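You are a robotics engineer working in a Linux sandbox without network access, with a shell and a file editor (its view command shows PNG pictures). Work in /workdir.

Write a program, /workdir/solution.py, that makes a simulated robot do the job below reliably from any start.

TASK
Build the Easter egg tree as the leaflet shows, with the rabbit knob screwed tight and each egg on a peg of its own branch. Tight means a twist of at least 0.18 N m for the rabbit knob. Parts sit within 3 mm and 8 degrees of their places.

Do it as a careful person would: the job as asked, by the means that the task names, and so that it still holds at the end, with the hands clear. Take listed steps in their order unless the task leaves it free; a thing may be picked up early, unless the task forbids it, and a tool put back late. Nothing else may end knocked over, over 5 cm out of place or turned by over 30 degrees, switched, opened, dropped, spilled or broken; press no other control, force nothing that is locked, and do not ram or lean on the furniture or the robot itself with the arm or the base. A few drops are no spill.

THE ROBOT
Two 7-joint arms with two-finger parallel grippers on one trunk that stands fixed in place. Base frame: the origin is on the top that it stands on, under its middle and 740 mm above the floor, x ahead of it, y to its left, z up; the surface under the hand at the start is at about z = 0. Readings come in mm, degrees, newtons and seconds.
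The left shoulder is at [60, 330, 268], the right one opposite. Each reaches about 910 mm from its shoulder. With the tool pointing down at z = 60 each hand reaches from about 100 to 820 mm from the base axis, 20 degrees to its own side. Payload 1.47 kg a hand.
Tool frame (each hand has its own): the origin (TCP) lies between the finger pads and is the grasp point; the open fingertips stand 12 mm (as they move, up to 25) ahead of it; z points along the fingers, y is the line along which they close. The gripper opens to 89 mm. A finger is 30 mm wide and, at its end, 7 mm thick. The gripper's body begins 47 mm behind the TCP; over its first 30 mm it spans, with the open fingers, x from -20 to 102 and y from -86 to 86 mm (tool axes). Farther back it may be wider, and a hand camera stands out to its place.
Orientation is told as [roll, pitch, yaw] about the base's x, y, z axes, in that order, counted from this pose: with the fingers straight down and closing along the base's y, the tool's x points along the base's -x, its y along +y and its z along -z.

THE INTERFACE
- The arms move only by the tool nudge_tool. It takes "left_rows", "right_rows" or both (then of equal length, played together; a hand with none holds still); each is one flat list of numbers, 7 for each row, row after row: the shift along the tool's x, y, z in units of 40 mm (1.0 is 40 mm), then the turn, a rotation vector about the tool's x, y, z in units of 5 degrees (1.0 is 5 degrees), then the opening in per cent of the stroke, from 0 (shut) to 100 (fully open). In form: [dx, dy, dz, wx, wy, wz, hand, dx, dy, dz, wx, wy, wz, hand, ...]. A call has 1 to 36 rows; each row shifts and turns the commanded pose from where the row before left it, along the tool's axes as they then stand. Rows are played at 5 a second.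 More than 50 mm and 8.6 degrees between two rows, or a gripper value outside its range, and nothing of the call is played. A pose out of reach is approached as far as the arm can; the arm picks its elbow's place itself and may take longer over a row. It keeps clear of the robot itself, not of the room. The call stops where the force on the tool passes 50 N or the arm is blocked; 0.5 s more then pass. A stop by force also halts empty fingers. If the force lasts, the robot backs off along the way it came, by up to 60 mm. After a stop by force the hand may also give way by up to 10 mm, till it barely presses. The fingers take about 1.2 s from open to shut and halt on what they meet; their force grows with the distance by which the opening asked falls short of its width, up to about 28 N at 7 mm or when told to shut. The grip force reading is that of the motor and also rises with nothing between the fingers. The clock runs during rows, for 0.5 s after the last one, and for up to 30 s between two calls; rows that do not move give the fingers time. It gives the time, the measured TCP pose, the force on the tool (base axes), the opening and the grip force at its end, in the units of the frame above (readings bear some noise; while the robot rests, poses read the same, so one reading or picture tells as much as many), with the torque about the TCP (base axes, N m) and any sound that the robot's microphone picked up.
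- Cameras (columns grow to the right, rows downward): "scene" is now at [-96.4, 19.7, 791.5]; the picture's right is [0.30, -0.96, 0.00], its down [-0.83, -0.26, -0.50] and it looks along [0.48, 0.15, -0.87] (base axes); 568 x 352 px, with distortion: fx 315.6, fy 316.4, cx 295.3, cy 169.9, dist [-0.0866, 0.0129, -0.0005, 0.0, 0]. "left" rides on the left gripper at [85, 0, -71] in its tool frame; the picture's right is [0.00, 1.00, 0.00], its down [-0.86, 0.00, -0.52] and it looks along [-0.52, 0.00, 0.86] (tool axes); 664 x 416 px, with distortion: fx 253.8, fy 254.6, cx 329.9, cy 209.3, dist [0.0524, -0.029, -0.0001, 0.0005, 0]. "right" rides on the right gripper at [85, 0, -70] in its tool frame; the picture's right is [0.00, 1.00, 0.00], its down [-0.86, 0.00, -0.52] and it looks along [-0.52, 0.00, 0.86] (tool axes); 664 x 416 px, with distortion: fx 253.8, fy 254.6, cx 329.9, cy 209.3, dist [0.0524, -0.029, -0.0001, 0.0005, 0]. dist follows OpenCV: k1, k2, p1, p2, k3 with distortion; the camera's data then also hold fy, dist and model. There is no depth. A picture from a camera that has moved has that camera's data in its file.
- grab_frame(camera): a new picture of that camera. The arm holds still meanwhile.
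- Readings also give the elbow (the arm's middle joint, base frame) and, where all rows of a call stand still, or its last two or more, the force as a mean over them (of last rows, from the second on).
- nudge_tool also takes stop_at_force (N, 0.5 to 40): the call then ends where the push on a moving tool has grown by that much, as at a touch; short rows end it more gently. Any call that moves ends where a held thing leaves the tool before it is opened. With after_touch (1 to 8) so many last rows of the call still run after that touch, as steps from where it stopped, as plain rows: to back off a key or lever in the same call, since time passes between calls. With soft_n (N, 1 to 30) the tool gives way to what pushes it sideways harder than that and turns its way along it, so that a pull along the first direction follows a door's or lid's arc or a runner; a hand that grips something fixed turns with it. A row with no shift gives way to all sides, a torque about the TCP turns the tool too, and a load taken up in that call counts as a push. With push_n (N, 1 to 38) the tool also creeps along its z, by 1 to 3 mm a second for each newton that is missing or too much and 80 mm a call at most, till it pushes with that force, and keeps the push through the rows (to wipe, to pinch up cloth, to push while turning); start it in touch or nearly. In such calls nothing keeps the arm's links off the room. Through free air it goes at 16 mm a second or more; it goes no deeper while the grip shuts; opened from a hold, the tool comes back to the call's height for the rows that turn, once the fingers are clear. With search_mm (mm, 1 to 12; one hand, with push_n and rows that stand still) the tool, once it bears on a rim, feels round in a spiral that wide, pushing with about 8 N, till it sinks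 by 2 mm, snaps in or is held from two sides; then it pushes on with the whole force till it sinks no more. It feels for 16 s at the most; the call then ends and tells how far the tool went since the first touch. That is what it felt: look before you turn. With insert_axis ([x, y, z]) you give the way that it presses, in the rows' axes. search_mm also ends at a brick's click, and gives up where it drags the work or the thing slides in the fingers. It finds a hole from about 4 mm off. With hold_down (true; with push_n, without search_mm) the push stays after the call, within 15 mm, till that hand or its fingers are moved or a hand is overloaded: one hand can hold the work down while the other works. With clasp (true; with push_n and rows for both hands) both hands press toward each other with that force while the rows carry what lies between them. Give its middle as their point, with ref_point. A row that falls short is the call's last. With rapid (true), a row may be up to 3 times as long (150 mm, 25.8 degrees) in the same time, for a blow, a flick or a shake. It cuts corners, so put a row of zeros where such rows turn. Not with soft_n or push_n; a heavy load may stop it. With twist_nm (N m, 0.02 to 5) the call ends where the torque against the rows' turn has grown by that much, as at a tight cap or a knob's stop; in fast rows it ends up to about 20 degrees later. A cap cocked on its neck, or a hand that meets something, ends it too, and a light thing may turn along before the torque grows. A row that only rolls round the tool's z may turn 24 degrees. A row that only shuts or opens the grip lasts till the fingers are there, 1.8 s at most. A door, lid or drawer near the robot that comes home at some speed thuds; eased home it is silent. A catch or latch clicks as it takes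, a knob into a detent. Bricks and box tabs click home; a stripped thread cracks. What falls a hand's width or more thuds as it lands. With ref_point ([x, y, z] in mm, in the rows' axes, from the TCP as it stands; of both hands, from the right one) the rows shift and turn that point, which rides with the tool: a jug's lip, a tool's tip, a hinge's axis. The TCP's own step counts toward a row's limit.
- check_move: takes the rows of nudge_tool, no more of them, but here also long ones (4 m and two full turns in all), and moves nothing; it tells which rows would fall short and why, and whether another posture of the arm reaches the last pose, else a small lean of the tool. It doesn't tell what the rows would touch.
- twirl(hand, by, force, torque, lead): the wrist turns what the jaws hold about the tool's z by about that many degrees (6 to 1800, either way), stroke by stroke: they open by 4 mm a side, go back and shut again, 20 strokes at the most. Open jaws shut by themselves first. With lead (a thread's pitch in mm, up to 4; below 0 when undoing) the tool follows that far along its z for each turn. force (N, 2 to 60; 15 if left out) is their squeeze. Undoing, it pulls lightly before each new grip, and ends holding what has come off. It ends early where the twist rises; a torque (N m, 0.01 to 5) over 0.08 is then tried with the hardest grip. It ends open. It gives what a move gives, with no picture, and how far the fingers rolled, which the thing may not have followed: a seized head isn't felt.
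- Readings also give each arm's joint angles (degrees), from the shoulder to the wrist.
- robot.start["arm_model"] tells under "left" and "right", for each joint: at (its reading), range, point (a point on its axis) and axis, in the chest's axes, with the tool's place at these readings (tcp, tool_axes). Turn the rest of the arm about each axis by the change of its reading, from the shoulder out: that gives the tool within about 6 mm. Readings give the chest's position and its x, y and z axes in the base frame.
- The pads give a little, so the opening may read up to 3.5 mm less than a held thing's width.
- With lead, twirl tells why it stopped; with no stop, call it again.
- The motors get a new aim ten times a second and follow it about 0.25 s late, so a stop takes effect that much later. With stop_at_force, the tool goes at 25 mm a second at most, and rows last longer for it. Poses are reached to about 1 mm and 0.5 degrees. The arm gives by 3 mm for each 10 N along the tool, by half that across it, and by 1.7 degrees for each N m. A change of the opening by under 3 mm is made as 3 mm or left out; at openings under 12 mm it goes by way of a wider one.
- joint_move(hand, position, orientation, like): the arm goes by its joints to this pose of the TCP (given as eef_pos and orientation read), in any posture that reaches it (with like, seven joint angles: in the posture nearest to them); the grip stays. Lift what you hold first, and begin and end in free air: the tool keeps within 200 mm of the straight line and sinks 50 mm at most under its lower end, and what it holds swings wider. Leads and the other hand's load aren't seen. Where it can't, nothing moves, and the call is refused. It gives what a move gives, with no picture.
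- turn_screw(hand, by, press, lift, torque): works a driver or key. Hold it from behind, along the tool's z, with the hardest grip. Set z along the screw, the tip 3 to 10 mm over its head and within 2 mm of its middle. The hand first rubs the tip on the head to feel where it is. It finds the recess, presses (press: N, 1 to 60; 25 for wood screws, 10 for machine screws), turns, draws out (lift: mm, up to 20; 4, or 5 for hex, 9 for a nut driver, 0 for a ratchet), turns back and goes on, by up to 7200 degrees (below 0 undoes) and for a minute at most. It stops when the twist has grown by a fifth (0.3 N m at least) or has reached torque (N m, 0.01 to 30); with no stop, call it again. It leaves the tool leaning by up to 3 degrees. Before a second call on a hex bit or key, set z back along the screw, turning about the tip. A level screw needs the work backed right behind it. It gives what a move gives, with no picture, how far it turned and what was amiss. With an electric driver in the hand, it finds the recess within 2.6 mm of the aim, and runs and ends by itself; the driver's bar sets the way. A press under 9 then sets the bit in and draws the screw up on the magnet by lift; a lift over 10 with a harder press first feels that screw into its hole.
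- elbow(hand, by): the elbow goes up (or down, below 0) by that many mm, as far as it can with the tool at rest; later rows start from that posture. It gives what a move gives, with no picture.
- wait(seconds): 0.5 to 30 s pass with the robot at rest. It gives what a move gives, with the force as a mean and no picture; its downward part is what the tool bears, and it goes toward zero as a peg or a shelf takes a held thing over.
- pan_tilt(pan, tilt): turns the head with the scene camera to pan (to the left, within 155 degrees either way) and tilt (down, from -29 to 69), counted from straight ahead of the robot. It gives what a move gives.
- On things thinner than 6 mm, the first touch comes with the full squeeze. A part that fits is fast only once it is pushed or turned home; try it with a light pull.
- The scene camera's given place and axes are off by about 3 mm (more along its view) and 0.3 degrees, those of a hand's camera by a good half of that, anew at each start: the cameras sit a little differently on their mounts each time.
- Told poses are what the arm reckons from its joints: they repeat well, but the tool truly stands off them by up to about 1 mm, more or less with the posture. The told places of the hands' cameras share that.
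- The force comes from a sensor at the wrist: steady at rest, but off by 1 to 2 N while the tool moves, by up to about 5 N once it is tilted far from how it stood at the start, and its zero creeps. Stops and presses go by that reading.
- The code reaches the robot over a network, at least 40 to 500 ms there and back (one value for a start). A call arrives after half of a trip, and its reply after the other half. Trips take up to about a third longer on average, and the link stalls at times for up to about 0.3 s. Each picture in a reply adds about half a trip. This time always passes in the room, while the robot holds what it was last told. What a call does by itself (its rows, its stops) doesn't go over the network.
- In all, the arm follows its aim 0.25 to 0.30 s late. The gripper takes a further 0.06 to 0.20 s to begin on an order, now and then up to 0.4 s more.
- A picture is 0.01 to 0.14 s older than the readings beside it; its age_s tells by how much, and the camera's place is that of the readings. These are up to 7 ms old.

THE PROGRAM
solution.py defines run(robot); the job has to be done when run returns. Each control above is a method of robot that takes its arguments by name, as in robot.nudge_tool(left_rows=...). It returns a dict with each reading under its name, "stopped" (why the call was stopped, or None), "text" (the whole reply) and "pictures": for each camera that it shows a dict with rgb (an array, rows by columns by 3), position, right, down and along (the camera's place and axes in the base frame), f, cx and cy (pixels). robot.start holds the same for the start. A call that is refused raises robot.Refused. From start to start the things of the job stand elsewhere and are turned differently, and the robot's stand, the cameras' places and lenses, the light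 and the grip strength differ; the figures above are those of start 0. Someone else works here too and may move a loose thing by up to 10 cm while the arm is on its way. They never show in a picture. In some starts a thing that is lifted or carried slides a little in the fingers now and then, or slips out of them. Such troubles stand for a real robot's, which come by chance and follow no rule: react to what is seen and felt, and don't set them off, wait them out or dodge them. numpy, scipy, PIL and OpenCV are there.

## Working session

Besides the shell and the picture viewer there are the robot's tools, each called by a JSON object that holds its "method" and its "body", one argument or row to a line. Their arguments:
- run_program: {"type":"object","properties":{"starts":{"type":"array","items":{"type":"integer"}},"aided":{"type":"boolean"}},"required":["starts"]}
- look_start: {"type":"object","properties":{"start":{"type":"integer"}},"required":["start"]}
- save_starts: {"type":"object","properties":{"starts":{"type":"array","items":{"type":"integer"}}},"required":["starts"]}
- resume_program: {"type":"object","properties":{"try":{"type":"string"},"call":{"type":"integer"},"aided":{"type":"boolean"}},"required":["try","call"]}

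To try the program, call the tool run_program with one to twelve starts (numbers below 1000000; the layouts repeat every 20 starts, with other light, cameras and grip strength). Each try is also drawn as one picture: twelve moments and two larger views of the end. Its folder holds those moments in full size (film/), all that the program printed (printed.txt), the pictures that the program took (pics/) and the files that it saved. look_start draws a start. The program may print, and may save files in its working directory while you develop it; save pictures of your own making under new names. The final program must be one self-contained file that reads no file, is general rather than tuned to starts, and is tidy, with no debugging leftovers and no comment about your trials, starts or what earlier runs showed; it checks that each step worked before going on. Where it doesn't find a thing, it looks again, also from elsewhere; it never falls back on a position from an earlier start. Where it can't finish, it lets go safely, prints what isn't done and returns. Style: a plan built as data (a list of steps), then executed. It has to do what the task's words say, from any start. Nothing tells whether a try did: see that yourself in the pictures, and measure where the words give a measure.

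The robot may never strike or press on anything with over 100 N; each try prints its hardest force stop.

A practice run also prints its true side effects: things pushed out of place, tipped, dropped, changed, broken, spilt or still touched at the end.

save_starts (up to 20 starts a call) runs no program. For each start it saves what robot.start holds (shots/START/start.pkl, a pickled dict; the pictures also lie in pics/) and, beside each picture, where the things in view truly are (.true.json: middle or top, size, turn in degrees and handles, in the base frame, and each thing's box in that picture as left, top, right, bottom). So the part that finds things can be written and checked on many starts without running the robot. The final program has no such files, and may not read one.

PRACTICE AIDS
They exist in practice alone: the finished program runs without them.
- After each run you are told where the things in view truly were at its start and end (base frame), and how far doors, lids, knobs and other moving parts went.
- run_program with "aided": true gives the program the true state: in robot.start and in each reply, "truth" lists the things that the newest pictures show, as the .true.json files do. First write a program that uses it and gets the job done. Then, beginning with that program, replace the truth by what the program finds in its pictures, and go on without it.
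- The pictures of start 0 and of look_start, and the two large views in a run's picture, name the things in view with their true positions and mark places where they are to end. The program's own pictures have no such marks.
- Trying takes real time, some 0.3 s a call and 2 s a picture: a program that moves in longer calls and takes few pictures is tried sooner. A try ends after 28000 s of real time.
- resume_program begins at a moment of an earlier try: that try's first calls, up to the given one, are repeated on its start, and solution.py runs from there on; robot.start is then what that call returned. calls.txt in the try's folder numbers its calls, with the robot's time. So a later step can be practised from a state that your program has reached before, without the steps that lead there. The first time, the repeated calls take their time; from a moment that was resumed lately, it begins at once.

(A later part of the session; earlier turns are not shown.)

{"method": "run_program", "body": {
  "starts": [43,44,45,46,47,48,49,50,51,59],
  "aided": true
}}

```text
start 43: the program ran to its end; ended at 983 s after 358 calls; force stops 0; side effects: none; picture: runs/027_start43/film.png
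truly, at the start (base frame, mm): egg tree foot middle [282.0, 106.0, 105.0], turned 94.0 degrees; longest branch middle [389.0, 312.0, 13.0], turned 0.0 degrees; wooden bead middle [315.0, -87.0, 17.0], turned -93.0 degrees; pink peg egg middle [220.0, -151.0, 25.0], turned -4.0 degrees; pink peg egg middle [434.0, -119.0, 25.0], turned -157.0 degrees; long branch middle [415.0, 502.0, 13.0], turned 161.0 degrees; wooden bead middle [448.0, -318.0, 17.0], turned 115.0 degrees; blue peg egg middle [115.0, -184.0, 25.0], turned 121.0 degrees; blue peg egg middle [414.0, 125.0, 25.0], turned 175.0 degrees; short branch middle [393.0, 253.0, 13.0], turned -8.0 degrees; wooden bead middle [359.0, -371.0, 17.0], turned 47.0 degrees; yellow peg egg middle [370.0, -273.0, 25.0], turned 175.0 degrees; yellow peg egg middle [493.0, -56.0, 25.0], turned 88.0 degrees; shortest branch middle [279.0, 387.0, 13.0], turned -23.0 degrees; purple peg egg middle [414.0, 37.0, 25.0], turned 126.0 degrees; purple peg egg middle [121.0, -101.0, 25.0], turned -152.0 degrees
truly, at the end (base frame, mm): egg tree foot middle [282.0, 104.0, 105.0], turned 93.0 degrees; longest branch middle [282.0, 104.0, 52.0], turned -88.0 degrees; wooden bead middle [282.0, 104.0, 71.0], turned -92.0 degrees; pink peg egg middle [287.0, -11.0, 79.0], turned -58.0 degrees; pink peg egg middle [277.0, 219.0, 79.0], turned -109.0 degrees; long branch middle [282.0, 105.0, 100.0], turned -178.0 degrees; wooden bead middle [282.0, 104.0, 119.0], turned -178.0 degrees; blue peg egg middle [376.0, 109.0, 127.0], turned 152.0 degrees; blue peg egg middle [189.0, 101.0, 127.0], turned -47.0 degrees; short branch middle [282.0, 104.0, 148.0], turned -88.0 degrees; wooden bead middle [282.0, 104.0, 167.0], turned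 123.0 degrees; yellow peg egg middle [284.0, 34.0, 175.0], turned 176.0 degrees; yellow peg egg middle [280.0, 173.0, 175.0], turned 108.0 degrees; shortest branch middle [282.0, 105.0, 196.0], turned 1.0 degrees; purple peg egg middle [232.0, 104.0, 222.0], turned 145.0 degrees; purple peg egg middle [332.0, 105.0, 222.0], turned -105.0 degrees
Setback in step 'put on pink egg': the pink egg is not where it was seen
20 steps done; t=983 cpu=58

start 44: the program ran to its end; ended at 974 s after 354 calls; force stops 0; side effects: none; picture: runs/027_start44/film.png
truly, at the start (base frame, mm): egg tree foot middle [412.0, 98.0, 105.0], turned 42.0 degrees; longest branch middle [341.0, 311.0, 13.0], turned 0.0 degrees; wooden bead middle [411.0, -280.0, 17.0], turned -178.0 degrees; pink peg egg middle [211.0, -161.0, 25.0], turned -177.0 degrees; pink peg egg middle [563.0, -215.0, 25.0], turned 130.0 degrees; long branch middle [474.0, 457.0, 13.0], turned 11.0 degrees; wooden bead middle [478.0, -202.0, 17.0], turned 81.0 degrees; blue peg egg middle [465.0, -360.0, 25.0], turned -24.0 degrees; blue peg egg middle [437.0, -110.0, 25.0], turned -120.0 degrees; short branch middle [356.0, 249.0, 13.0], turned -1.0 degrees; wooden bead middle [514.0, -302.0, 17.0], turned -3.0 degrees; yellow peg egg middle [256.0, 134.0, 25.0], turned 111.0 degrees; yellow peg egg middle [256.0, -243.0, 25.0], turned -61.0 degrees; shortest branch middle [363.0, 376.0, 13.0], turned -3.0 degrees; purple peg egg middle [337.0, -84.0, 25.0], turned -125.0 degrees; purple peg egg middle [336.0, -294.0, 25.0], turned -44.0 degrees
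truly, at the end (base frame, mm): egg tree foot middle [412.0, 98.0, 105.0], turned 42.0 degrees; longest branch middle [412.0, 98.0, 52.0], turned 42.0 degrees; wooden bead middle [412.0, 98.0, 119.0], turned -139.0 degrees; pink peg egg middle [498.0, 174.0, 79.0], turned -121.0 degrees; pink peg egg middle [326.0, 22.0, 79.0], turned 39.0 degrees; long branch middle [412.0, 98.0, 100.0], turned -49.0 degrees; wooden bead middle [412.0, 98.0, 71.0], turned 93.0 degrees; blue peg egg middle [474.0, 28.0, 127.0], turned 14.0 degrees; blue peg egg middle [352.0, 170.0, 127.0], turned -94.0 degrees; short branch middle [412.0, 99.0, 148.0], turned 40.0 degrees; wooden bead middle [412.0, 99.0, 167.0], turned 39.0 degrees; yellow peg egg middle [466.0, 144.0, 175.0], turned 91.0 degrees; yellow peg egg middle [359.0, 53.0, 175.0], turned -35.0 degrees; shortest branch middle [412.0, 98.0, 196.0], turned -50.0 degrees; purple peg egg middle [380.0, 137.0, 222.0], turned -98.0 degrees; purple peg egg middle [444.0, 60.0, 222.0], turned -20.0 degrees
Setback in step 'screw on rabbit knob': the rabbit knob is not where it was seen
20 steps done; t=974 cpu=47

start 45: the program ran to its end; ended at 1166 s after 458 calls; force stops 0; side effects: none; picture: runs/027_start45/film.png
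truly, at the start (base frame, mm): egg tree foot middle [391.0, 117.0, 105.0], turned -71.0 degrees; longest branch middle [389.0, 262.0, 13.0], turned 0.0 degrees; wooden bead middle [309.0, -382.0, 17.0], turned -91.0 degrees; pink peg egg middle [368.0, -209.0, 25.0], turned 2.0 degrees; pink peg egg middle [303.0, -133.0, 25.0], turned 24.0 degrees; long branch middle [372.0, 437.0, 13.0], turned -162.0 degrees; wooden bead middle [279.0, -58.0, 17.0], turned -95.0 degrees; blue peg egg middle [364.0, -275.0, 25.0], turned 115.0 degrees; blue peg egg middle [166.0, -216.0, 25.0], turned -112.0 degrees; short branch middle [241.0, 68.0, 13.0], turned -102.0 degrees; wooden bead middle [355.0, -40.0, 17.0], turned 18.0 degrees; yellow peg egg middle [381.0, -476.0, 25.0], turned 142.0 degrees; yellow peg egg middle [273.0, -199.0, 25.0], turned 94.0 degrees; shortest branch middle [434.0, 318.0, 13.0], turned -168.0 degrees; purple peg egg middle [579.0, -351.0, 25.0], turned -123.0 degrees; purple peg egg middle [445.0, -299.0, 25.0], turned -10.0 degrees
truly, at the end (base frame, mm): egg tree foot middle [392.0, 117.0, 105.0], turned -71.0 degrees; longest branch middle [391.0, 117.0, 53.0], turned -71.0 degrees; wooden bead middle [392.0, 118.0, 119.0], turned -12.0 degrees; pink peg egg middle [368.0, -209.0, 25.0], turned 2.0 degrees; pink peg egg middle [303.0, -133.0, 25.0], turned 24.0 degrees; long branch middle [392.0, 118.0, 101.0], turned -161.0 degrees; wooden bead middle [391.0, 117.0, 167.0], turned -87.0 degrees; blue peg egg middle [364.0, -275.0, 25.0], turned 115.0 degrees; blue peg egg middle [166.0, -216.0, 25.0], turned -112.0 degrees; short branch middle [392.0, 118.0, 148.0], turned -71.0 degrees; wooden bead middle [391.0, 118.0, 71.0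], turned -38.0 degrees; yellow peg egg middle [381.0, -476.0, 25.0], turned 142.0 degrees; yellow peg egg middle [273.0, -199.0, 25.0], turned 94.0 degrees; shortest branch middle [391.0, 118.0, 196.0], turned -161.0 degrees; purple peg egg middle [579.0, -351.0, 25.0], turned -123.0 degrees; purple peg egg middle [445.0, -299.0, 25.0], turned -10.0 degrees
Setback in step 'put on bead': the bead is not where it was seen
Setback in step 'put on bead': the bead is not where it was seen
Setback in step 'put on bead': no bead is in sight
Setback in step 'put on bead': the bead is not where it was seen
Setback in step 'put on bead': the bead is not where it was seen
Setback in step 'put on shortest branch': the shortest branch is not where it was seen
Setback in step 'put on shortest branch': no shortest branch is in sight
Setback in step 'screw on rabbit knob': the rabbit knob is not where it was seen
Setback in step 'screw on rabbit knob': the rabbit knob lies otherwise than it seemed
Setback in step 'screw on rabbit knob': the rabbit knob lies otherwise than it seemed
Setback in step 'screw on rabbit knob': the rabbit knob is not where it was seen
Setback in step 'screw on rabbit knob': the rabbit knob is not where it was seen
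Setback in step 'screw on rabbit knob': the rabbit knob lies otherwise than it seemed
Setback in step 'screw on rabbit knob': there is no clear way for the right hand
Setback in step 'screw on rabbit knob': the right hand did not arrive: out of reach
Setback in step 'screw on rabbit knob': the right hand did not arrive: out of reach
While standing back: the right hand did not arrive: out of reach
Not done: screw on rabbit knob; put on pink egg; put on pink egg; put on blue egg; put on blue egg; put on yellow egg; put on yellow egg; put on purple egg; put on purple egg; inspect
10 steps done; t=1165 cpu=162

start 46: the program ran to its end; ended at 983 s after 376 calls; force stops 0; side effects: none; picture: runs/027_start46/film.png
truly, at the start (base frame, mm): egg tree foot middle [374.0, 71.0, 105.0], turned -81.0 degrees; longest branch middle [394.0, 310.0, 13.0], turned -1.0 degrees; wooden bead middle [236.0, 66.0, 17.0], turned 51.0 degrees; pink peg egg middle [356.0, -156.0, 25.0], turned 85.0 degrees; pink peg egg middle [455.0, -331.0, 25.0], turned -23.0 degrees; long branch middle [410.0, 483.0, 13.0], turned 170.0 degrees; wooden bead middle [316.0, -244.0, 17.0], turned -176.0 degrees; blue peg egg middle [482.0, -193.0, 25.0], turned -82.0 degrees; blue peg egg middle [560.0, -253.0, 25.0], turned 24.0 degrees; short branch middle [162.0, 182.0, 13.0], turned 144.0 degrees; wooden bead middle [488.0, -24.0, 17.0], turned -98.0 degrees; yellow peg egg middle [417.0, -249.0, 25.0], turned -131.0 degrees; yellow peg egg middle [464.0, -93.0, 25.0], turned 46.0 degrees; shortest branch middle [372.0, 388.0, 13.0], turned -173.0 degrees; purple peg egg middle [205.0, -206.0, 25.0], turned -69.0 degrees; purple peg egg middle [559.0, -319.0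, 25.0], turned 108.0 degrees
truly, at the end (base frame, mm): egg tree foot middle [374.0, 71.0, 105.0], turned -81.0 degrees; longest branch middle [373.0, 71.0, 52.0], turned -81.0 degrees; wooden bead middle [374.0, 70.0, 167.0], turned 119.0 degrees; pink peg egg middle [356.0, 185.0, 79.0], turned 122.0 degrees; pink peg egg middle [391.0, -42.0, 79.0], turned 15.0 degrees; long branch middle [374.0, 71.0, 100.0], turned -172.0 degrees; blue peg egg middle [280.0, 59.0, 127.0], turned -45.0 degrees; blue peg egg middle [466.0, 84.0, 127.0], turned 78.0 degrees; short branch middle [374.0, 70.0, 148.0], turned 97.0 degrees; wooden bead middle [373.0, 71.0, 71.0], turned -148.0 degrees; yellow peg egg middle [383.0, 2.0, 175.0], turned -126.0 degrees; yellow peg egg middle [365.0, 140.0, 175.0], turned 54.0 degrees; shortest branch middle [374.0, 70.0, 196.0], turned -173.0 degrees; purple peg egg middle [324.0, 65.0, 223.0], turned -29.0 degrees; purple peg egg middle [423.0, 76.0, 223.0], turned 144.0 degrees; rabbit knob middle [374.0, 71.0, 227.0], turned 22.0 degrees
Setback in step 'put on longest branch': the longest branch is not where it was seen
20 steps done; t=983 cpu=58

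start 47: the program ran to its end; ended at 1036 s after 376 calls; force stops 0; side effects: none; picture: runs/027_start47/film.png
truly, at the start (base frame, mm): egg tree foot middle [375.0, 107.0, 105.0], turned -81.0 degrees; longest branch middle [315.0, 308.0, 13.0], turned 1.0 degrees; wooden bead middle [506.0, -349.0, 17.0], turned -174.0 degrees; pink peg egg middle [233.0, -39.0, 25.0], turned 172.0 degrees; pink peg egg middle [292.0, -78.0, 25.0], turned -102.0 degrees; long branch middle [547.0, 393.0, 13.0], turned 172.0 degrees; wooden bead middle [500.0, 139.0, 17.0], turned 169.0 degrees; blue peg egg middle [610.0, -354.0, 25.0], turned -2.0 degrees; blue peg egg middle [220.0, -179.0, 25.0], turned -61.0 degrees; short branch middle [412.0, 252.0, 13.0], turned -1.0 degrees; wooden bead middle [380.0, -79.0, 17.0], turned -123.0 degrees; yellow peg egg middle [384.0, -242.0, 25.0], turned 105.0 degrees; yellow peg egg middle [385.0, -176.0, 25.0], turned 7.0 degrees; shortest branch middle [498.0, 487.0, 13.0], turned -9.0 degrees; purple peg egg middle [620.0, -202.0, 25.0], turned 154.0 degrees; purple peg egg middle [222.0, -309.0, 25.0], turned 44.0 degrees
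truly, at the end (base frame, mm): egg tree foot middle [374.0, 107.0, 105.0], turned -82.0 degrees; longest branch middle [374.0, 108.0, 52.0], turned -82.0 degrees; wooden bead middle [375.0, 107.0, 167.0], turned -122.0 degrees; pink peg egg middle [357.0, 222.0, 79.0], turned -134.0 degrees; pink peg egg middle [390.0, -7.0, 79.0], turned -98.0 degrees; long branch middle [375.0, 107.0, 100.0], turned -172.0 degrees; wooden bead middle [374.0, 107.0, 71.0], turned -138.0 degrees; blue peg egg middle [281.0, 94.0, 127.0], turned 67.0 degrees; blue peg egg middle [468.0, 120.0, 127.0], turned -8.0 degrees; short branch middle [375.0, 107.0, 148.0], turned -83.0 degrees; wooden bead middle [374.0, 107.0, 119.0], turned -116.0 degrees; yellow peg egg middle [384.0, 38.0, 175.0], turned 128.0 degrees; yellow peg egg middle [366.0, 176.0, 175.0], turned 30.0 degrees; shortest branch middle [374.0, 107.0, 196.0], turned 7.0 degrees; purple peg egg middle [324.0, 102.0, 222.0], turned -122.0 degrees; purple peg egg middle [424.0, 113.0, 222.0], turned 95.0 degrees

20 steps done; t=1036 cpu=60

start 48: the program ran to its end; ended at 1437 s after 572 calls; force stops 0; side effects: none; picture: runs/027_start48/film.png
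truly, at the start (base frame, mm): egg tree foot middle [262.0, 208.0, 105.0], turned 169.0 degrees; longest branch middle [502.0, 405.0, 13.0], turned -2.0 degrees; wooden bead middle [245.0, -181.0, 17.0], turned 28.0 degrees; pink peg egg middle [416.0, -177.0, 25.0], turned -109.0 degrees; pink peg egg middle [380.0, -87.0, 25.0], turned -144.0 degrees; long branch middle [183.0, 480.0, 13.0], turned 38.0 degrees; wooden bead middle [359.0, 5.0, 17.0], turned 179.0 degrees; blue peg egg middle [141.0, 16.0, 25.0], turned 165.0 degrees; blue peg egg middle [461.0, 106.0, 25.0], turned 153.0 degrees; short branch middle [401.0, 324.0, 13.0], turned 1.0 degrees; wooden bead middle [622.0, -258.0, 17.0], turned 121.0 degrees; yellow peg egg middle [579.0, -109.0, 25.0], turned 28.0 degrees; yellow peg egg middle [243.0, -77.0, 25.0], turned 136.0 degrees; shortest branch middle [461.0, 478.0, 13.0], turned -24.0 degrees; purple peg egg middle [430.0, -260.0, 25.0], turned -92.0 degrees; purple peg egg middle [353.0, -252.0, 25.0], turned 179.0 degrees
truly, at the end (base frame, mm): egg tree foot middle [297.0, 186.0, 105.0], turned -166.0 degrees; longest branch middle [298.0, 185.0, 53.0], turned -166.0 degrees; wooden bead middle [297.0, 186.0, 119.0], turned -45.0 degrees; pink peg egg middle [416.0, -177.0, 25.0], turned -109.0 degrees; pink peg egg middle [380.0, -87.0, 25.0], turned -144.0 degrees; long branch middle [297.0, 185.0, 101.0], turned -76.0 degrees; wooden bead middle [297.0, 185.0, 71.0], turned -146.0 degrees; blue peg egg middle [141.0, 16.0, 25.0], turned 165.0 degrees; blue peg egg middle [461.0, 106.0, 25.0], turned 153.0 degrees; short branch middle [297.0, 186.0, 148.0], turned 13.0 degrees; wooden bead middle [297.0, 186.0, 167.0], turned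 180.0 degrees; yellow peg egg middle [579.0, -109.0, 25.0], turned 28.0 degrees; yellow peg egg middle [243.0, -77.0, 25.0], turned 136.0 degrees; shortest branch middle [420.0, 387.0, 14.0], turned -23.0 degrees; purple peg egg middle [430.0, -260.0, 25.0], turned -92.0 degrees; purple peg egg middle [353.0, -252.0, 25.0], turned 179.0 degrees
Setback in step 'put on bead': the bead is not where it was seen
Setback in step 'put on bead': joint_move was refused: it found no way there; nothing moved
Setback in step 'put on shortest branch': the shortest branch slipped out of the left hand
Setback in step 'put on shortest branch': no shortest branch is in sight
Setback in step 'put on shortest branch': no shortest branch is in sight
Setback in step 'put on shortest branch': no shortest branch is in sight
Setback in step 'put on shortest branch': no shortest branch is in sight
Setback in step 'put on shortest branch': no shortest branch is in sight
Setback in step 'put on shortest branch': no shortest branch is in sight
Setback in step 'put on shortest branch': no shortest branch is in sight
Setback in step 'put on shortest branch': no shortest branch is in sight
Not done: put on shortest branch; screw on rabbit knob; put on pink egg; put on pink egg; put on blue egg; put on blue egg; put on yellow egg; put on yellow egg; put on purple egg; put on purple egg; 
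9 steps done; t=1437 cpu=164

start 49: the program ran to its end; ended at 1116 s after 434 calls; force stops 0; side effects: none; picture: runs/027_start49/film.png
truly, at the start (base frame, mm): egg tree foot middle [350.0, -34.0, 105.0], turned -89.0 degrees; longest branch middle [316.0, 200.0, 13.0], turned 5.0 degrees; wooden bead middle [228.0, -279.0, 17.0], turned 27.0 degrees; pink peg egg middle [499.0, -315.0, 25.0], turned 131.0 degrees; pink peg egg middle [335.0, -215.0, 25.0], turned 126.0 degrees; long branch middle [475.0, 408.0, 13.0], turned -35.0 degrees; wooden bead middle [432.0, -247.0, 17.0], turned -162.0 degrees; blue peg egg middle [150.0, -71.0, 25.0], turned 46.0 degrees; blue peg egg middle [261.0, -175.0, 25.0], turned 94.0 degrees; short branch middle [166.0, 49.0, 13.0], turned 28.0 degrees; wooden bead middle [462.0, -415.0, 17.0], turned 102.0 degrees; yellow peg egg middle [232.0, -86.0, 25.0], turned 54.0 degrees; yellow peg egg middle [382.0, -432.0, 25.0], turned 71.0 degrees; shortest branch middle [429.0, 270.0, 13.0], turned 176.0 degrees; purple peg egg middle [159.0, -333.0, 25.0], turned -158.0 degrees; purple peg egg middle [360.0, -338.0, 25.0], turned 77.0 degrees
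truly, at the end (base frame, mm): egg tree foot middle [350.0, -31.0, 105.0], turned -89.0 degrees; longest branch middle [350.0, -31.0, 52.0], turned 90.0 degrees; wooden bead middle [349.0, -32.0, 71.0], turned 103.0 degrees; pink peg egg middle [350.0, -146.0, 79.0], turned 160.0 degrees; pink peg egg middle [350.0, 85.0, 79.0], turned 154.0 degrees; long branch middle [349.0, -31.0, 100.0], turned 0.0 degrees; wooden bead middle [349.0, -32.0, 167.0], turned -105.0 degrees; blue peg egg middle [444.0, -31.0, 127.0], turned 90.0 degrees; blue peg egg middle [256.0, -30.0, 127.0], turned 93.0 degrees; short branch middle [350.0, -31.0, 148.0], turned 89.0 degrees; wooden bead middle [350.0, -32.0, 119.0], turned 162.0 degrees; yellow peg egg middle [349.0, -101.0, 175.0], turned 67.0 degrees; yellow peg egg middle [351.0, 38.0, 175.0], turned 146.0 degrees; shortest branch middle [349.0, -31.0, 196.0], turned 179.0 degrees; purple peg egg middle [400.0, -33.0, 222.0], turned -111.0 degrees; purple peg egg middle [299.0, -30.0, 222.0], turned 123.0 degrees
Setback in step 'put on bead': the fingers did not close on the bead
Setback in step 'put on purple egg': the fingers did not close on the purple egg
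Setback in step 'put on purple egg': the right hand did not arrive: out of reach
20 steps done; t=1116 cpu=57

start 50: the program ran to its end; ended at 1244 s after 415 calls; force stops 0; side effects: none; picture: runs/027_start50/film.png
truly, at the start (base frame, mm): egg tree foot middle [323.0, -6.0, 105.0], turned -89.0 degrees; longest branch middle [282.0, 257.0, 13.0], turned -2.0 degrees; wooden bead middle [432.0, -244.0, 17.0], turned -4.0 degrees; pink peg egg middle [115.0, -124.0, 25.0], turned -93.0 degrees; pink peg egg middle [255.0, -357.0, 25.0], turned 51.0 degrees; long branch middle [321.0, 482.0, 13.0], turned 107.0 degrees; wooden bead middle [115.0, -14.0, 17.0], turned 162.0 degrees; blue peg egg middle [238.0, -428.0, 25.0], turned 124.0 degrees; blue peg egg middle [418.0, -414.0, 25.0], turned 120.0 degrees; short branch middle [353.0, 180.0, 13.0], turned 0.0 degrees; wooden bead middle [43.0, -181.0, 17.0], turned 10.0 degrees; yellow peg egg middle [436.0, -103.0, 25.0], turned -20.0 degrees; yellow peg egg middle [357.0, -174.0, 25.0], turned -53.0 degrees; shortest branch middle [384.0, 312.0, 13.0], turned 0.0 degrees; purple peg egg middle [292.0, -198.0, 25.0], turned -77.0 degrees; purple peg egg middle [380.0, -314.0, 25.0], turned 21.0 degrees
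truly, at the end (base frame, mm): egg tree foot middle [323.0, -7.0, 105.0], turned -89.0 degrees; longest branch middle [323.0, -7.0, 52.0], turned 90.0 degrees; pink peg egg middle [322.0, 108.0, 79.0], turned -46.0 degrees; pink peg egg middle [325.0, -122.0, 79.0], turned -84.0 degrees; long branch middle [323.0, -7.0, 100.0], turned 0.0 degrees; blue peg egg middle [418.0, -8.0, 127.0], turned -177.0 degrees; blue peg egg middle [229.0, -6.0, 127.0], turned -164.0 degrees; short branch middle [323.0, -7.0, 148.0], turned -91.0 degrees; wooden bead middle [323.0, -6.0, 167.0], turned 54.0 degrees; yellow peg egg middle [322.0, -76.0, 175.0], turned -11.0 degrees; yellow peg egg middle [324.0, 63.0, 175.0], turned -79.0 degrees; shortest branch middle [323.0, -7.0, 196.0], turned -1.0 degrees; purple peg egg middle [274.0, -7.0, 222.0], turned -31.0 degrees; purple peg egg middle [374.0, -8.0, 222.0], turned 67.0 degrees; rabbit knob middle [323.0, -7.0, 227.0], turned 10.0 degrees
Setback in step 'make room': the rabbit knob slipped out of the left hand
Setback in step 'make room': joint_move was refused: it found no way there; nothing moved
Setback in step 'make room': there is no clear way for the right hand
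Setback in step 'make room': the rabbit knob slipped out of the left hand
19 steps done; t=1243 cpu=92

start 51: the program ran to its end; ended at 1113 s after 388 calls; force stops 0; side effects: none; picture: runs/027_start51/film.png
truly, at the start (base frame, mm): egg tree foot middle [228.0, 157.0, 105.0], turned -47.0 degrees; longest branch middle [430.0, 421.0, 13.0], turned 2.0 degrees; wooden bead middle [418.0, 69.0, 17.0], turned -78.0 degrees; pink peg egg middle [189.0, -190.0, 25.0], turned -151.0 degrees; pink peg egg middle [435.0, -103.0, 25.0], turned 121.0 degrees; long branch middle [273.0, 619.0, 13.0], turned -56.0 degrees; wooden bead middle [179.0, -51.0, 17.0], turned 29.0 degrees; blue peg egg middle [173.0, -116.0, 25.0], turned -107.0 degrees; blue peg egg middle [486.0, 28.0, 25.0], turned 175.0 degrees; short branch middle [293.0, 366.0, 13.0], turned -2.0 degrees; wooden bead middle [385.0, -32.0, 17.0], turned -167.0 degrees; yellow peg egg middle [426.0, 167.0, 25.0], turned -69.0 degrees; yellow peg egg middle [527.0, -190.0, 25.0], turned 79.0 degrees; shortest branch middle [350.0, 480.0, 13.0], turned 5.0 degrees; purple peg egg middle [322.0, -45.0, 25.0], turned -9.0 degrees; purple peg egg middle [413.0, -302.0, 25.0], turned 155.0 degrees
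truly, at the end (base frame, mm): egg tree foot middle [263.0, 134.0, 105.0], turned -72.0 degrees; longest branch middle [263.0, 134.0, 52.0], turned -72.0 degrees; pink peg egg middle [297.0, 24.0, 79.0], turned 167.0 degrees; pink peg egg middle [229.0, 243.0, 79.0], turned -180.0 degrees; long branch middle [263.0, 134.0, 100.0], turned -163.0 degrees; blue peg egg middle [353.0, 163.0, 127.0], turned -61.0 degrees; blue peg egg middle [173.0, 106.0, 127.0], turned -155.0 degrees; short branch middle [264.0, 134.0, 148.0], turned -73.0 degrees; wooden bead middle [264.0, 134.0, 119.0], turned 165.0 degrees; yellow peg egg middle [284.0, 67.0, 175.0], turned -31.0 degrees; yellow peg egg middle [244.0, 201.0, 175.0], turned 143.0 degrees; shortest branch middle [264.0, 134.0, 196.0], turned 16.0 degrees; purple peg egg middle [216.0, 120.0, 222.0], turned 21.0 degrees; purple peg egg middle [311.0, 149.0, 222.0], turned -135.0 degrees; rabbit knob middle [263.0, 134.0, 227.0], turned -129.0 degrees
Setback in step 'site foot': the right hand did not arrive: out of reach
Setback in step 'put on yellow egg': the yellow egg is not where it was seen
20 steps done; t=1112 cpu=62

start 59: the program ran to its end; ended at 914 s after 340 calls; force stops 0; side effects: none; picture: runs/027_start59/film.png
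truly, at the start (base frame, mm): egg tree foot middle [379.0, 60.0, 105.0], turned -90.0 degrees; longest branch middle [414.0, 521.0, 13.0], turned 1.0 degrees; wooden bead middle [493.0, -188.0, 17.0], turned 135.0 degrees; pink peg egg middle [216.0, -228.0, 25.0], turned 21.0 degrees; pink peg egg middle [306.0, -236.0, 25.0], turned -39.0 degrees; long branch middle [388.0, 427.0, 13.0], turned -161.0 degrees; wooden bead middle [208.0, 163.0, 17.0], turned -126.0 degrees; blue peg egg middle [210.0, -129.0, 25.0], turned 138.0 degrees; blue peg egg middle [672.0, -202.0, 25.0], turned 13.0 degrees; short branch middle [382.0, 214.0, 13.0], turned -162.0 degrees; wooden bead middle [339.0, -318.0, 17.0], turned -73.0 degrees; yellow peg egg middle [488.0, 111.0, 25.0], turned -36.0 degrees; yellow peg egg middle [455.0, -289.0, 25.0], turned 59.0 degrees; shortest branch middle [315.0, 303.0, 13.0], turned 162.0 degrees; purple peg egg middle [299.0, -99.0, 25.0], turned -1.0 degrees; purple peg egg middle [603.0, -244.0, 25.0], turned -2.0 degrees
truly, at the end (base frame, mm): egg tree foot middle [378.0, 60.0, 105.0], turned -90.0 degrees; longest branch middle [378.0, 61.0, 52.0], turned -91.0 degrees; wooden bead middle [378.0, 61.0, 119.0], turned -166.0 degrees; pink peg egg middle [376.0, -55.0, 79.0], turned -25.0 degrees; pink peg egg middle [380.0, 176.0, 79.0], turned 4.0 degrees; long branch middle [378.0, 60.0, 100.0], turned 178.0 degrees; wooden bead middle [378.0, 60.0, 71.0], turned -113.0 degrees; blue peg egg middle [285.0, 62.0, 127.0], turned 150.0 degrees; blue peg egg middle [472.0, 58.0, 127.0], turned 102.0 degrees; short branch middle [378.0, 60.0, 148.0], turned -92.0 degrees; wooden bead middle [378.0, 61.0, 167.0], turned -31.0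 degrees; yellow peg egg middle [376.0, -10.0, 174.0], turned -144.0 degrees; yellow peg egg middle [380.0, 130.0, 175.0], turned 104.0 degrees; shortest branch middle [378.0, 61.0, 196.0], turned 177.0 degrees; purple peg egg middle [328.0, 63.0, 222.0], turned 12.0 degrees; purple peg egg middle [428.0, 58.0, 222.0], turned 27.0 degrees

20 steps done; t=914 cpu=46
```

```bash
cd /workdir/dev; grep -v "^  #\|^      lag\| L #\| R #\| D #\| C #" ../runs/027_start45/log.txt | cut -c1-330 | sed 's/rabbit //g; s/ branch/ br/g'
```

```text
   seen pink egg 306.3 -132.0; pink egg 370.5 -208.5; blue egg 168.8 -214.6; blue egg 367.2 -274.5; yellow egg 275.6 -198.3; yellow egg 382.9 -474.5; purple egg 447.2 -298.2; purple egg 580.6 -350.1; longest br 393.6 261.9; long br 377.5 436.9; short br 244.6 68.3; shortest br 438.2 317.6; knob 211.4 -480.
   seen pink egg 303.9 -129.4; pink egg 367.2 -204.7; blue egg 363.8 -269.5; yellow egg 273.7 -194.5; purple egg 443.0 -292.3; purple egg 574.6 -343.0; longest br 389.2 258.0; long br 372.2 430.1; shortest br 431.4 313.0; knob 449.2 -153.5 lying; bead 279.7 -55.3; bead 354.3 -38.2; bead 309.8 -363.0
   seen pink egg 303.4 -133.0; pink egg 368.0 -209.7; blue egg 364.2 -275.7; yellow egg 272.5 -199.5; yellow egg 381.0 -476.8; purple egg 445.3 -298.9; purple egg 579.4 -351.4; knob 451.6 -157.2 lying; bead 278.4 -58.1; bead 355.2 -40.4; bead 309.1 -382.9
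   seen pink egg 303.4 -133.0; pink egg 368.0 -209.7; blue egg 168.7 -214.7; blue egg 364.2 -275.7; yellow egg 272.5 -199.5; yellow egg 381.0 -476.8; purple egg 445.3 -298.9; purple egg 579.4 -351.4; longest br 389.2 258.0; short br 244.4 67.9; shortest br 431.4 313.0; knob 451.6 -157.2 lying; bead 355.2 -40.4
Done: survey
 STATE 4 site_foot
Done: site foot
 STATE 4 make_room
Done: make room
 STATE 4 put_on
 PICK #4 t=12 longest br [389. 258.   7.] left c=6.5 off=76 lean=-0 roll=10>-32 J3=0 aside=60 to [415.  44.  67.]
   seen longest br 390.0 261.8; shortest br 435.6 315.1; long br 374.9 427.5
Done: put on longest br
 STATE 21 put_on
 PICK #21 t=65 bead [355. -40.  17.] left c=5.2 off=11 lean=41 roll=-97>-52 J3=0 aside=60 to [391. 104.  87.]
   seen 
Setback in step 'put on bead': the bead is not where it was seen
 STATE 26 recover
   seen long br 374.9 427.5
   seen pink egg 303.4 -133.0; pink egg 368.0 -209.7; blue egg 168.7 -214.7; blue egg 364.2 -275.7; yellow egg 272.5 -199.5; yellow egg 381.0 -476.8; purple egg 445.3 -298.9; purple egg 579.4 -351.4; short br 244.4 67.8; shortest br 435.6 315.1; knob 454.1 -157.1 lying; bead 278.4 -58.1; long br 374.9 427.5; b
   seen pink egg 368.0 -209.7; pink egg 303.4 -133.0; blue egg 168.7 -214.7; yellow egg 272.5 -199.5; long br 373.6 436.2; shortest br 435.6 315.1; short br 244.5 72.2; bead 278.4 -58.1; knob 453.0 -149.7 lying
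   seen pink egg 368.0 -209.7; pink egg 303.4 -133.0; blue egg 364.2 -275.7; blue egg 165.7 -216.0; yellow egg 381.1 -476.4; yellow egg 272.5 -199.5; purple egg 445.0 -299.3; knob 451.8 -156.9 lying; bead 278.4 -58.1; bead 309.7 -382.5; short br 244.5 72.2
   seen pink egg 303.4 -133.0; blue egg 170.0 -209.9; yellow egg 272.5 -199.5; long br 373.6 436.2; short br 243.2 68.4; shortest br 435.6 315.1; bead 280.6 -53.8
   seen pink egg 368.5 -209.0; pink egg 303.8 -132.4; blue egg 364.2 -275.7; blue egg 166.5 -215.5; yellow egg 381.1 -476.4; yellow egg 273.1 -199.1; purple egg 580.7 -350.7; purple egg 446.0 -298.7; short br 241.1 68.0; knob 452.6 -156.4 lying; bead 355.8 -39.6; bead 279.1 -57.3; bead 309.7 -382.5
 STATE 42 put_on
 PICK #42 t=117 bead [279. -57.  17.] left c=5.4 off=11 lean=41 roll=-103>-22 J3=0 aside=60 to [396. 106.  87.]
   seen pink egg 368.5 -209.0; bead 344.7 -41.6; yellow egg 269.0 -192.7
Setback in step 'put on bead': the bead is not where it was seen
 STATE 47 recover
   seen pink egg 368.5 -209.0; bead 344.7 -41.6; long br 373.6 436.2; yellow egg 269.0 -192.7
   seen pink egg 303.8 -132.4; pink egg 368.5 -209.0; blue egg 166.5 -215.5; blue egg 364.2 -275.7; yellow egg 269.0 -192.7; yellow egg 381.1 -476.4; purple egg 446.0 -298.7; purple egg 580.7 -350.7; short br 241.1 68.0; knob 454.2 -157.1 lying; long br 373.6 436.2; shortest br 435.6 315.1; bead 309.7 -382.5; 
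   seen pink egg 303.8 -132.4; blue egg 166.5 -215.5; yellow egg 269.0 -192.7; long br 371.9 433.8; shortest br 435.6 315.1; short br 243.9 70.9; pink egg 368.5 -209.0; knob 451.8 -148.5 lying
   seen pink egg 368.4 -209.2; pink egg 303.8 -132.7; blue egg 364.7 -275.3; blue egg 166.1 -216.3; yellow egg 381.1 -476.4; yellow egg 269.0 -192.7; purple egg 445.7 -299.0; short br 243.9 70.9; knob 452.0 -156.6 lying; bead 310.0 -382.4; bead 355.5 -40.1
   seen short br 241.0 66.6; long br 371.9 433.8; shortest br 435.6 315.1; bead 354.4 -39.7
   seen pink egg 368.4 -209.2; pink egg 303.8 -132.8; blue egg 364.7 -275.3; blue egg 166.4 -216.2; yellow egg 381.1 -476.4; yellow egg 269.0 -192.7; purple egg 580.7 -350.7; purple egg 445.7 -299.0; knob 452.0 -156.6 lying; bead 355.4 -39.7; bead 310.0 -382.4; short br 240.9 67.7
   seen pink egg 303.8 -132.8; pink egg 368.4 -209.2; yellow egg 269.0 -192.7; long br 372.3 437.8; shortest br 435.6 315.1; short br 240.9 67.7; knob 452.0 -156.6 lying; blue egg 364.7 -275.3; blue egg 166.4 -216.2; bead 355.4 -39.7; bead 310.0 -382.4
   seen pink egg 368.4 -209.2; pink egg 303.8 -132.8; blue egg 364.7 -275.3; blue egg 166.4 -216.2; yellow egg 381.5 -477.8; yellow egg 269.0 -192.7; purple egg 445.7 -299.0; knob 452.0 -156.6 lying; bead 309.6 -384.4; purple egg 579.2 -352.3; bead 355.4 -39.7; short br 240.9 67.7
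   seen short br 239.0 66.9; long br 372.3 437.8
   seen blue egg 166.5 -216.5; yellow egg 269.0 -192.7; bead 309.6 -384.4
   seen pink egg 303.8 -132.8; pink egg 368.4 -209.2; blue egg 364.7 -275.3; yellow egg 269.0 -192.7; purple egg 445.7 -299.0; purple egg 579.2 -352.3; knob 452.0 -156.6 lying; bead 355.4 -39.7; shortest br 435.6 315.1; yellow egg 381.5 -477.8; short br 239.0 66.9; bead 309.6 -384.4
   seen pink egg 303.2 -132.3; pink egg 367.9 -208.9; purple egg 445.2 -298.2; purple egg 579.5 -350.4; short br 239.0 66.9; shortest br 435.6 315.1; knob 451.3 -156.3 lying; bead 355.4 -39.7; long br 372.3 437.8
   seen pink egg 367.9 -208.9; pink egg 307.5 -131.7; blue egg 364.7 -275.3; blue egg 166.5 -216.5; yellow egg 269.0 -192.7; short br 239.0 66.9; shortest br 435.6 315.1; knob 453.9 -154.9 lying; bead 309.6 -384.4; bead 358.0 -40.6; long br 372.3 437.8; purple egg 445.2 -298.2
   seen pink egg 304.5 -132.1; pink egg 367.9 -208.9; blue egg 364.7 -275.3; blue egg 166.5 -216.5; yellow egg 269.0 -192.7; purple egg 579.5 -350.4; purple egg 445.2 -298.2; knob 453.1 -156.1 lying; bead 309.6 -384.4; bead 356.5 -39.5; short br 239.0 66.9; shortest br 435.6 315.1
   seen long br 374.0 438.3; shortest br 435.6 315.1; short br 239.0 66.9; blue egg 166.5 -216.5
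   seen pink egg 304.5 -132.1; pink egg 367.9 -208.9; blue egg 166.5 -216.5; blue egg 364.7 -275.3; yellow egg 380.7 -476.8; yellow egg 269.0 -192.7; purple egg 445.2 -298.2; purple egg 579.5 -350.4; knob 453.1 -156.1 lying; bead 308.8 -383.4; short br 239.0 66.9
   seen pink egg 368.6 -208.7; pink egg 305.1 -134.1; purple egg 579.5 -350.4; short br 239.0 66.9; knob 450.8 -157.0 lying; bead 355.8 -42.9; shortest br 435.6 315.1; purple egg 444.4 -296.4
   seen pink egg 305.1 -134.1; pink egg 368.6 -208.7; blue egg 166.5 -216.5; yellow egg 269.0 -192.7; purple egg 444.4 -296.4; purple egg 579.5 -350.4; short br 241.0 66.4; knob 450.8 -157.0 lying; bead 355.7 -40.9
 STATE 99 put_on
 PICK #99 t=274 bead [356. -41.  17.] right c=5.8 off=11 lean=41 roll=135>70 J3=0 aside=60 to [384. 124.  87.]
   seen pink egg 303.4 -132.4; bead 354.8 -39.7
Done: put on bead
 STATE 116 put_on
 PICK #116 t=320 long br [374. 438.   7.] left c=6.9 off=76 lean=-0 roll=-1>44 J3=0 aside=60 to [463. 141. 115.]
   seen long br 374.7 437.2; shortest br 435.6 315.1
Done: put on long br
 STATE 152 put_on
 PICK #152 t=418 bead [ 309. -383.   17.] right c=6.0 off=11 lean=41 roll=-61>-63 J3=-0 aside=60 to [404. 114. 135.]
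   seen blue egg 364.7 -275.3; purple egg 444.4 -296.4; bead 309.4 -382.9; pink egg 368.6 -208.7; blue egg 166.5 -216.5; yellow egg 269.0 -192.7
Done: put on bead
 STATE 171 put_on
 PICK #171 t=466 short br [241.  66.   7.] left c=5.4 off=42 lean=-0 roll=-42>-35 J3=0 aside=60 to [406.  78. 163.]
   seen short br 240.2 65.2
Done: put on short br
 STATE 191 put_on
Setback in step 'put on bead': no bead is in sight
 STATE 191 recover
   seen pink egg 303.4 -132.4; pink egg 368.6 -208.7; blue egg 166.5 -216.5; blue egg 364.7 -275.3; yellow egg 269.0 -192.7; yellow egg 380.7 -476.8; purple egg 444.4 -296.4; purple egg 579.5 -350.4; shortest br 435.6 315.1; knob 454.1 -157.0 lying; bead 281.9 -57.4
 STATE 195 put_on
 PICK #195 t=527 bead [282. -57.  17.] left c=2.1 off=0 lean=-0 roll=-15>-23 J3=0 aside=60 to [393. 117. 183.]
   seen 
Setback in step 'put on bead': the bead is not where it was seen
 STATE 199 recover
   seen 
   seen pink egg 303.4 -132.4; pink egg 368.6 -208.7; blue egg 166.5 -216.5; blue egg 364.7 -275.3; yellow egg 269.0 -192.7; yellow egg 380.7 -476.8; purple egg 444.4 -296.4; purple egg 579.5 -350.4; shortest br 435.6 315.1; knob 454.0 -157.0 lying
   seen pink egg 368.6 -208.7; pink egg 303.4 -132.4; blue egg 166.5 -216.5; yellow egg 269.0 -192.7; shortest br 435.6 315.1; knob 452.7 -149.3 lying
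   seen pink egg 368.6 -208.7; pink egg 303.4 -132.4; blue egg 364.9 -275.4; yellow egg 381.5 -476.1; yellow egg 269.0 -192.7; purple egg 445.2 -298.8; knob 451.9 -156.7 lying; bead 278.8 -58.2
 STATE 209 put_on
 PICK #209 t=558 bead [279. -58.  17.] left c=2.3 off=0 lean=-0 roll=-44>-53 J3=0 aside=60 to [393. 117. 183.]
   seen pink egg 300.2 -133.1; knob 443.5 -157.0 lying
Setback in step 'put on bead': the bead is not where it was seen
 STATE 214 recover
   seen pink egg 300.2 -133.5; knob 443.3 -157.0 lying
   seen pink egg 300.2 -133.5; pink egg 368.6 -208.7; blue egg 166.5 -216.5; blue egg 364.9 -275.4; yellow egg 269.0 -192.7; yellow egg 381.5 -476.1; purple egg 445.2 -298.8; purple egg 579.5 -350.4; shortest br 435.6 315.1; knob 443.3 -157.0 lying
   seen pink egg 300.2 -133.5; blue egg 166.5 -216.5; yellow egg 269.0 -192.7; shortest br 435.6 315.1; bead 281.1 -50.9
 STATE 221 put_on
 PICK #221 t=588 bead [281. -51.  17.] right c=2.4 off=0 lean=-0 roll=38>41 J3=-0 aside=60 to [393. 117. 183.]
   seen pink egg 300.2 -133.5; yellow egg 269.0 -192.7; knob 443.3 -157.0 lying; bead 278.9 -57.5; pink egg 368.6 -208.7
Done: put on bead
 STATE 238 put_on
 PICK #238 t=629 shortest br [436. 315.   7.] left c=4.7 off=0 lean=-0 roll=14>52 J3=0 aside=60 to [392. 118. 211.]
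   seen 
Setback in step 'put on shortest br': the shortest br is not where it was seen
 STATE 244 recover
   seen 
   seen pink egg 300.2 -133.5; pink egg 368.6 -208.7; blue egg 166.5 -216.5; blue egg 364.9 -275.4; yellow egg 269.0 -192.7; yellow egg 381.5 -476.1; purple egg 445.2 -298.8; purple egg 579.5 -350.4; knob 443.3 -157.0 lying
   seen pink egg 300.2 -133.5; blue egg 166.5 -216.5; yellow egg 269.0 -192.7; knob 443.3 -157.0 lying
   seen pink egg 368.3 -210.1; pink egg 300.2 -133.5; blue egg 364.4 -276.0; yellow egg 380.7 -477.7; yellow egg 269.0 -192.7; purple egg 445.1 -299.8; knob 443.3 -157.0 lying; blue egg 166.5 -216.5
   seen blue egg 166.5 -216.5
   seen pink egg 367.9 -208.5; pink egg 300.2 -133.5; blue egg 364.2 -274.3; blue egg 165.6 -215.0; yellow egg 380.7 -477.7; yellow egg 269.0 -192.7; purple egg 579.5 -350.4; purple egg 445.1 -299.8; knob 443.3 -157.0 lying; knob 281.0 -625.0
   seen pink egg 300.2 -133.5; pink egg 367.9 -208.5; blue egg 364.2 -274.3; yellow egg 269.0 -192.7; purple egg 445.1 -299.8
   seen pink egg 367.9 -208.5; pink egg 300.2 -133.5; blue egg 364.2 -274.3; yellow egg 381.0 -476.3; yellow egg 269.0 -192.7; purple egg 579.5 -350.4; purple egg 445.1 -299.8; knob 443.3 -157.0 lying
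   seen blue egg 166.5 -210.3
   seen blue egg 165.9 -215.9; yellow egg 269.0 -192.7; pink egg 300.2 -133.5
   seen pink egg 367.9 -208.5; purple egg 445.1 -299.8; knob 443.3 -157.0 lying; purple egg 579.5 -350.4
   seen pink egg 300.2 -133.5; pink egg 367.1 -209.9; purple egg 444.1 -299.9; purple egg 579.0 -351.7; knob 443.3 -157.0 lying; blue egg 364.2 -275.9
   seen pink egg 367.1 -209.9; pink egg 300.2 -133.5; blue egg 364.2 -275.9; blue egg 165.9 -215.9; yellow egg 269.0 -192.7; purple egg 444.1 -299.9; knob 455.7 -151.8 lying
   seen pink egg 367.1 -209.9; pink egg 300.2 -133.5; blue egg 364.2 -275.9; blue egg 165.9 -215.9; yellow egg 381.0 -476.3; yellow egg 269.0 -192.7; purple egg 579.0 -351.7; purple egg 444.1 -299.9; knob 453.1 -157.4 lying
   seen pink egg 300.2 -133.5; yellow egg 269.0 -192.7
   seen pink egg 300.2 -133.5; pink egg 367.1 -209.9; blue egg 165.9 -215.9; blue egg 364.2 -275.9; yellow egg 269.0 -192.7; yellow egg 381.0 -476.0; purple egg 444.1 -299.9; purple egg 579.0 -351.7; knob 453.1 -157.4 lying
   seen knob 451.8 -155.8 lying
   seen pink egg 300.2 -133.5; pink egg 367.1 -209.9; blue egg 165.9 -215.9; blue egg 364.2 -275.9; yellow egg 269.0 -192.7; purple egg 579.0 -351.7; knob 451.8 -155.8 lying; yellow egg 381.0 -476.0
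 STATE 296 put_on
Setback in step 'put on shortest br': no shortest br is in sight
 STATE 296 recover
   seen pink egg 300.2 -133.5; pink egg 367.1 -209.9; blue egg 165.9 -215.9; blue egg 364.2 -275.9; yellow egg 269.0 -192.7; yellow egg 381.0 -476.0; purple egg 444.1 -299.9; purple egg 579.0 -351.7; shortest br 438.0 317.9; knob 451.8 -155.8 lying
 STATE 299 put_on
 PICK #299 t=778 shortest br [438. 318.   7.] left c=5.4 off=20 lean=-0 roll=13>49 J3=0 aside=60 to [411. 125. 211.]
   seen shortest br 435.5 318.3
Done: put on shortest br
 STATE 315 screw_on
 PICK #315 t=816 knob [ 452. -156.   16.] left c=6.0 off=-18 lean=-55 roll=-102>-90 J3=0 aside=60 to [172. -80.  30.]
   seen purple egg 441.3 -293.5
Setback in step 'screw on knob': the knob is not where it was seen
 STATE 320 recover
   seen knob 448.9 -156.9 lying; purple egg 441.3 -293.5
   seen pink egg 300.2 -133.5; pink egg 367.1 -209.9; blue egg 165.9 -215.9; blue egg 364.2 -275.9; yellow egg 269.0 -192.7; yellow egg 381.0 -476.0; purple egg 441.3 -293.5; purple egg 579.0 -351.7; knob 448.9 -156.9 lying
 STATE 325 screw_on
 PICK #325 t=841 knob [ 449. -157.   16.] left c=0.9 off=19 lean=90 roll=-105>-70 J3=0 aside=60 to [ 430. -110.   35.]
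   seen pink egg 367.7 -209.7; knob 446.9 -158.6 lying
Setback in step 'screw on knob': the knob lies otherwise than it seemed
 STATE 329 recover
   seen pink egg 367.7 -209.7; purple egg 579.0 -351.7; knob 449.4 -158.1
   seen pink egg 300.2 -133.5; pink egg 367.7 -209.7; blue egg 165.9 -215.9; blue egg 364.2 -275.9; yellow egg 269.0 -192.7; yellow egg 381.0 -476.0; purple egg 441.3 -293.5; purple egg 579.0 -351.7; knob 449.4 -158.1
 STATE 334 screw_on
 PICK #334 t=865 knob [ 449. -158.   14.] right c=2.5 off=0 lean=-0 roll=-24>-35 J3=-0 aside=60 to [391. 120. 228.]
   seen pink egg 367.7 -209.7; pink egg 300.2 -133.5; yellow egg 269.0 -192.7; purple egg 445.1 -298.7; knob 452.3 -156.7 lying
Setback in step 'screw on knob': the knob lies otherwise than it seemed
 STATE 338 recover
   seen pink egg 367.7 -209.7; pink egg 300.2 -133.5; yellow egg 269.0 -192.7; purple egg 445.1 -298.7; knob 452.3 -156.7 lying; blue egg 165.9 -215.9
   seen pink egg 300.2 -133.5; pink egg 367.7 -209.7; blue egg 165.9 -215.9; blue egg 364.2 -275.9; yellow egg 269.0 -192.7; yellow egg 381.0 -476.0; purple egg 445.1 -298.7; purple egg 579.0 -351.7; knob 452.3 -156.7 lying
 STATE 343 screw_on
 PICK #343 t=886 knob [ 452. -157.   16.] left c=9.5 off=-18 lean=-55 roll=-102>-114 J3=0 aside=60 to [223. -35.  30.]
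   seen purple egg 441.2 -293.2
Setback in step 'screw on knob': the knob is not where it was seen
 STATE 347 recover
   seen purple egg 441.1 -293.2
   seen pink egg 300.2 -133.5; pink egg 367.7 -209.7; blue egg 165.9 -215.9; blue egg 364.2 -275.9; yellow egg 269.0 -192.7; yellow egg 381.0 -476.0; purple egg 441.1 -293.2; purple egg 579.0 -351.7
   seen pink egg 300.2 -133.5; blue egg 165.9 -215.9; yellow egg 269.0 -192.7
   seen pink egg 367.7 -209.7; pink egg 300.2 -133.5; blue egg 364.5 -275.3; blue egg 165.9 -215.9; yellow egg 381.5 -476.3; yellow egg 269.0 -192.7; purple egg 441.1 -293.2
   seen 
   seen pink egg 367.7 -209.7; pink egg 300.2 -133.5; blue egg 364.5 -275.3; blue egg 166.0 -216.0; yellow egg 381.5 -476.3; yellow egg 269.0 -192.7; purple egg 579.0 -351.7; purple egg 441.1 -293.2
   seen pink egg 306.1 -111.2; pink egg 367.7 -209.7; blue egg 364.5 -275.3; blue egg 166.0 -216.0
   seen pink egg 367.7 -209.7; pink egg 303.5 -132.5; blue egg 364.5 -275.3; blue egg 166.0 -216.0; yellow egg 381.6 -475.4; yellow egg 269.0 -192.7; purple egg 441.1 -293.2; purple egg 579.0 -351.7
   seen 
   seen blue egg 166.0 -216.0; yellow egg 269.0 -192.7; knob 186.9 -619.9
 STATE 375 screw_on
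 PICK #375 t=967 knob [ 187. -620.   14.] right c=5.3 off=0 lean=-0 roll=141>145 J3=0 aside=60 to [391. 120. 228.]
   seen 
Setback in step 'screw on knob': the knob is not where it was seen
 STATE 379 recover
   seen 
   seen pink egg 303.5 -132.5; pink egg 367.7 -209.7; blue egg 166.0 -216.0; blue egg 364.5 -275.3; yellow egg 269.0 -192.7; yellow egg 381.6 -475.4; purple egg 441.1 -293.2; purple egg 579.0 -351.7
   seen pink egg 303.5 -132.5; blue egg 166.0 -216.0; yellow egg 269.0 -192.7
   seen pink egg 367.7 -209.7; pink egg 303.7 -133.3; blue egg 364.8 -275.2; blue egg 166.0 -216.0; yellow egg 381.5 -476.1; yellow egg 269.0 -192.7; purple egg 441.1 -293.2
   seen blue egg 166.0 -216.0
   seen pink egg 367.7 -209.7; pink egg 303.8 -132.6; blue egg 364.5 -275.4; blue egg 166.0 -215.9; yellow egg 381.5 -476.1; yellow egg 269.0 -192.7; purple egg 579.0 -351.7; purple egg 441.1 -293.2
   seen pink egg 303.8 -132.6; yellow egg 381.5 -476.1; yellow egg 269.0 -192.7; purple egg 441.1 -293.2
   seen pink egg 367.7 -209.7; pink egg 303.8 -132.6; blue egg 364.5 -275.4; blue egg 166.0 -215.9; yellow egg 381.1 -475.9; purple egg 579.0 -351.7; purple egg 441.1 -293.2; yellow egg 269.0 -192.7
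   seen blue egg 166.8 -210.1
   seen blue egg 166.9 -216.6; yellow egg 274.2 -199.5; pink egg 305.0 -132.7
   seen pink egg 367.7 -209.7; purple egg 441.1 -293.2; knob 448.8 -153.4 lying; purple egg 579.0 -351.7
 STATE 410 screw_on
 PICK #410 t=1052 knob [ 449. -153.   16.] right c=10.6 off=-20 lean=-65 roll=24>59 J3=-0 aside=60 to [169. 101.  27.]
   seen pink egg 305.0 -132.7; pink egg 367.7 -209.7; blue egg 364.5 -275.4; purple egg 441.1 -293.2; yellow egg 274.2 -199.5; knob 451.9 -157.0 lying
Setback in step 'screw on knob': the knob lies otherwise than it seemed
 STATE 415 recover
   seen pink egg 305.0 -132.7; pink egg 367.7 -209.7; blue egg 364.5 -275.4; purple egg 441.1 -293.2; purple egg 579.0 -351.7; yellow egg 274.2 -199.5; knob 452.1 -156.7 lying
   seen pink egg 305.0 -132.7; pink egg 367.7 -209.7; blue egg 166.9 -216.6; blue egg 364.5 -275.4; yellow egg 274.2 -199.5; yellow egg 381.1 -475.9; purple egg 441.1 -293.2; purple egg 579.0 -351.7; knob 452.1 -156.7 lying
 STATE 420 screw_on
 PICK #420 t=1078 knob [ 452. -157.   16.] right c=0.5 off=-19 lean=-90 roll=3>29 J3=-0 aside=60 to [ 430. -110.   35.]
   seen pink egg 367.7 -209.7; blue egg 364.6 -275.5; yellow egg 274.2 -199.5; pink egg 303.5 -132.9; purple egg 441.1 -293.2; knob 451.8 -157.1 lying
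 PICK #434 t=1115 knob [ 430. -110.   16.] right c=5.2 off=-18 lean=-55 roll=28>1 J3=-41 aside=60 to [225. 248.  30.]
   seen pink egg 303.5 -132.9; pink egg 367.7 -209.7; yellow egg 274.2 -199.5; knob 428.5 -104.5 lying; purple egg 441.1 -293.2; blue egg 364.6 -275.5
Setback in step 'screw on knob': there is no clear way for the right hand
 STATE 443 recover
   seen pink egg 303.5 -132.9; blue egg 166.9 -216.6; purple egg 441.1 -293.2; purple egg 579.0 -351.7; yellow egg 274.2 -199.5
Setback in step 'screw on knob': the right hand did not arrive: out of reach
 STATE 447 recover
   seen pink egg 303.0 -132.9; yellow egg 280.7 -196.1
Setback in step 'screw on knob': the right hand did not arrive: out of reach
While standing back: the right hand did not arrive: out of reach
Not done: screw on knob; put on pink egg; put on pink egg; put on blue egg; put on blue egg; put on yellow egg; put on yellow egg; put on purple egg; put on purple egg; inspect
```

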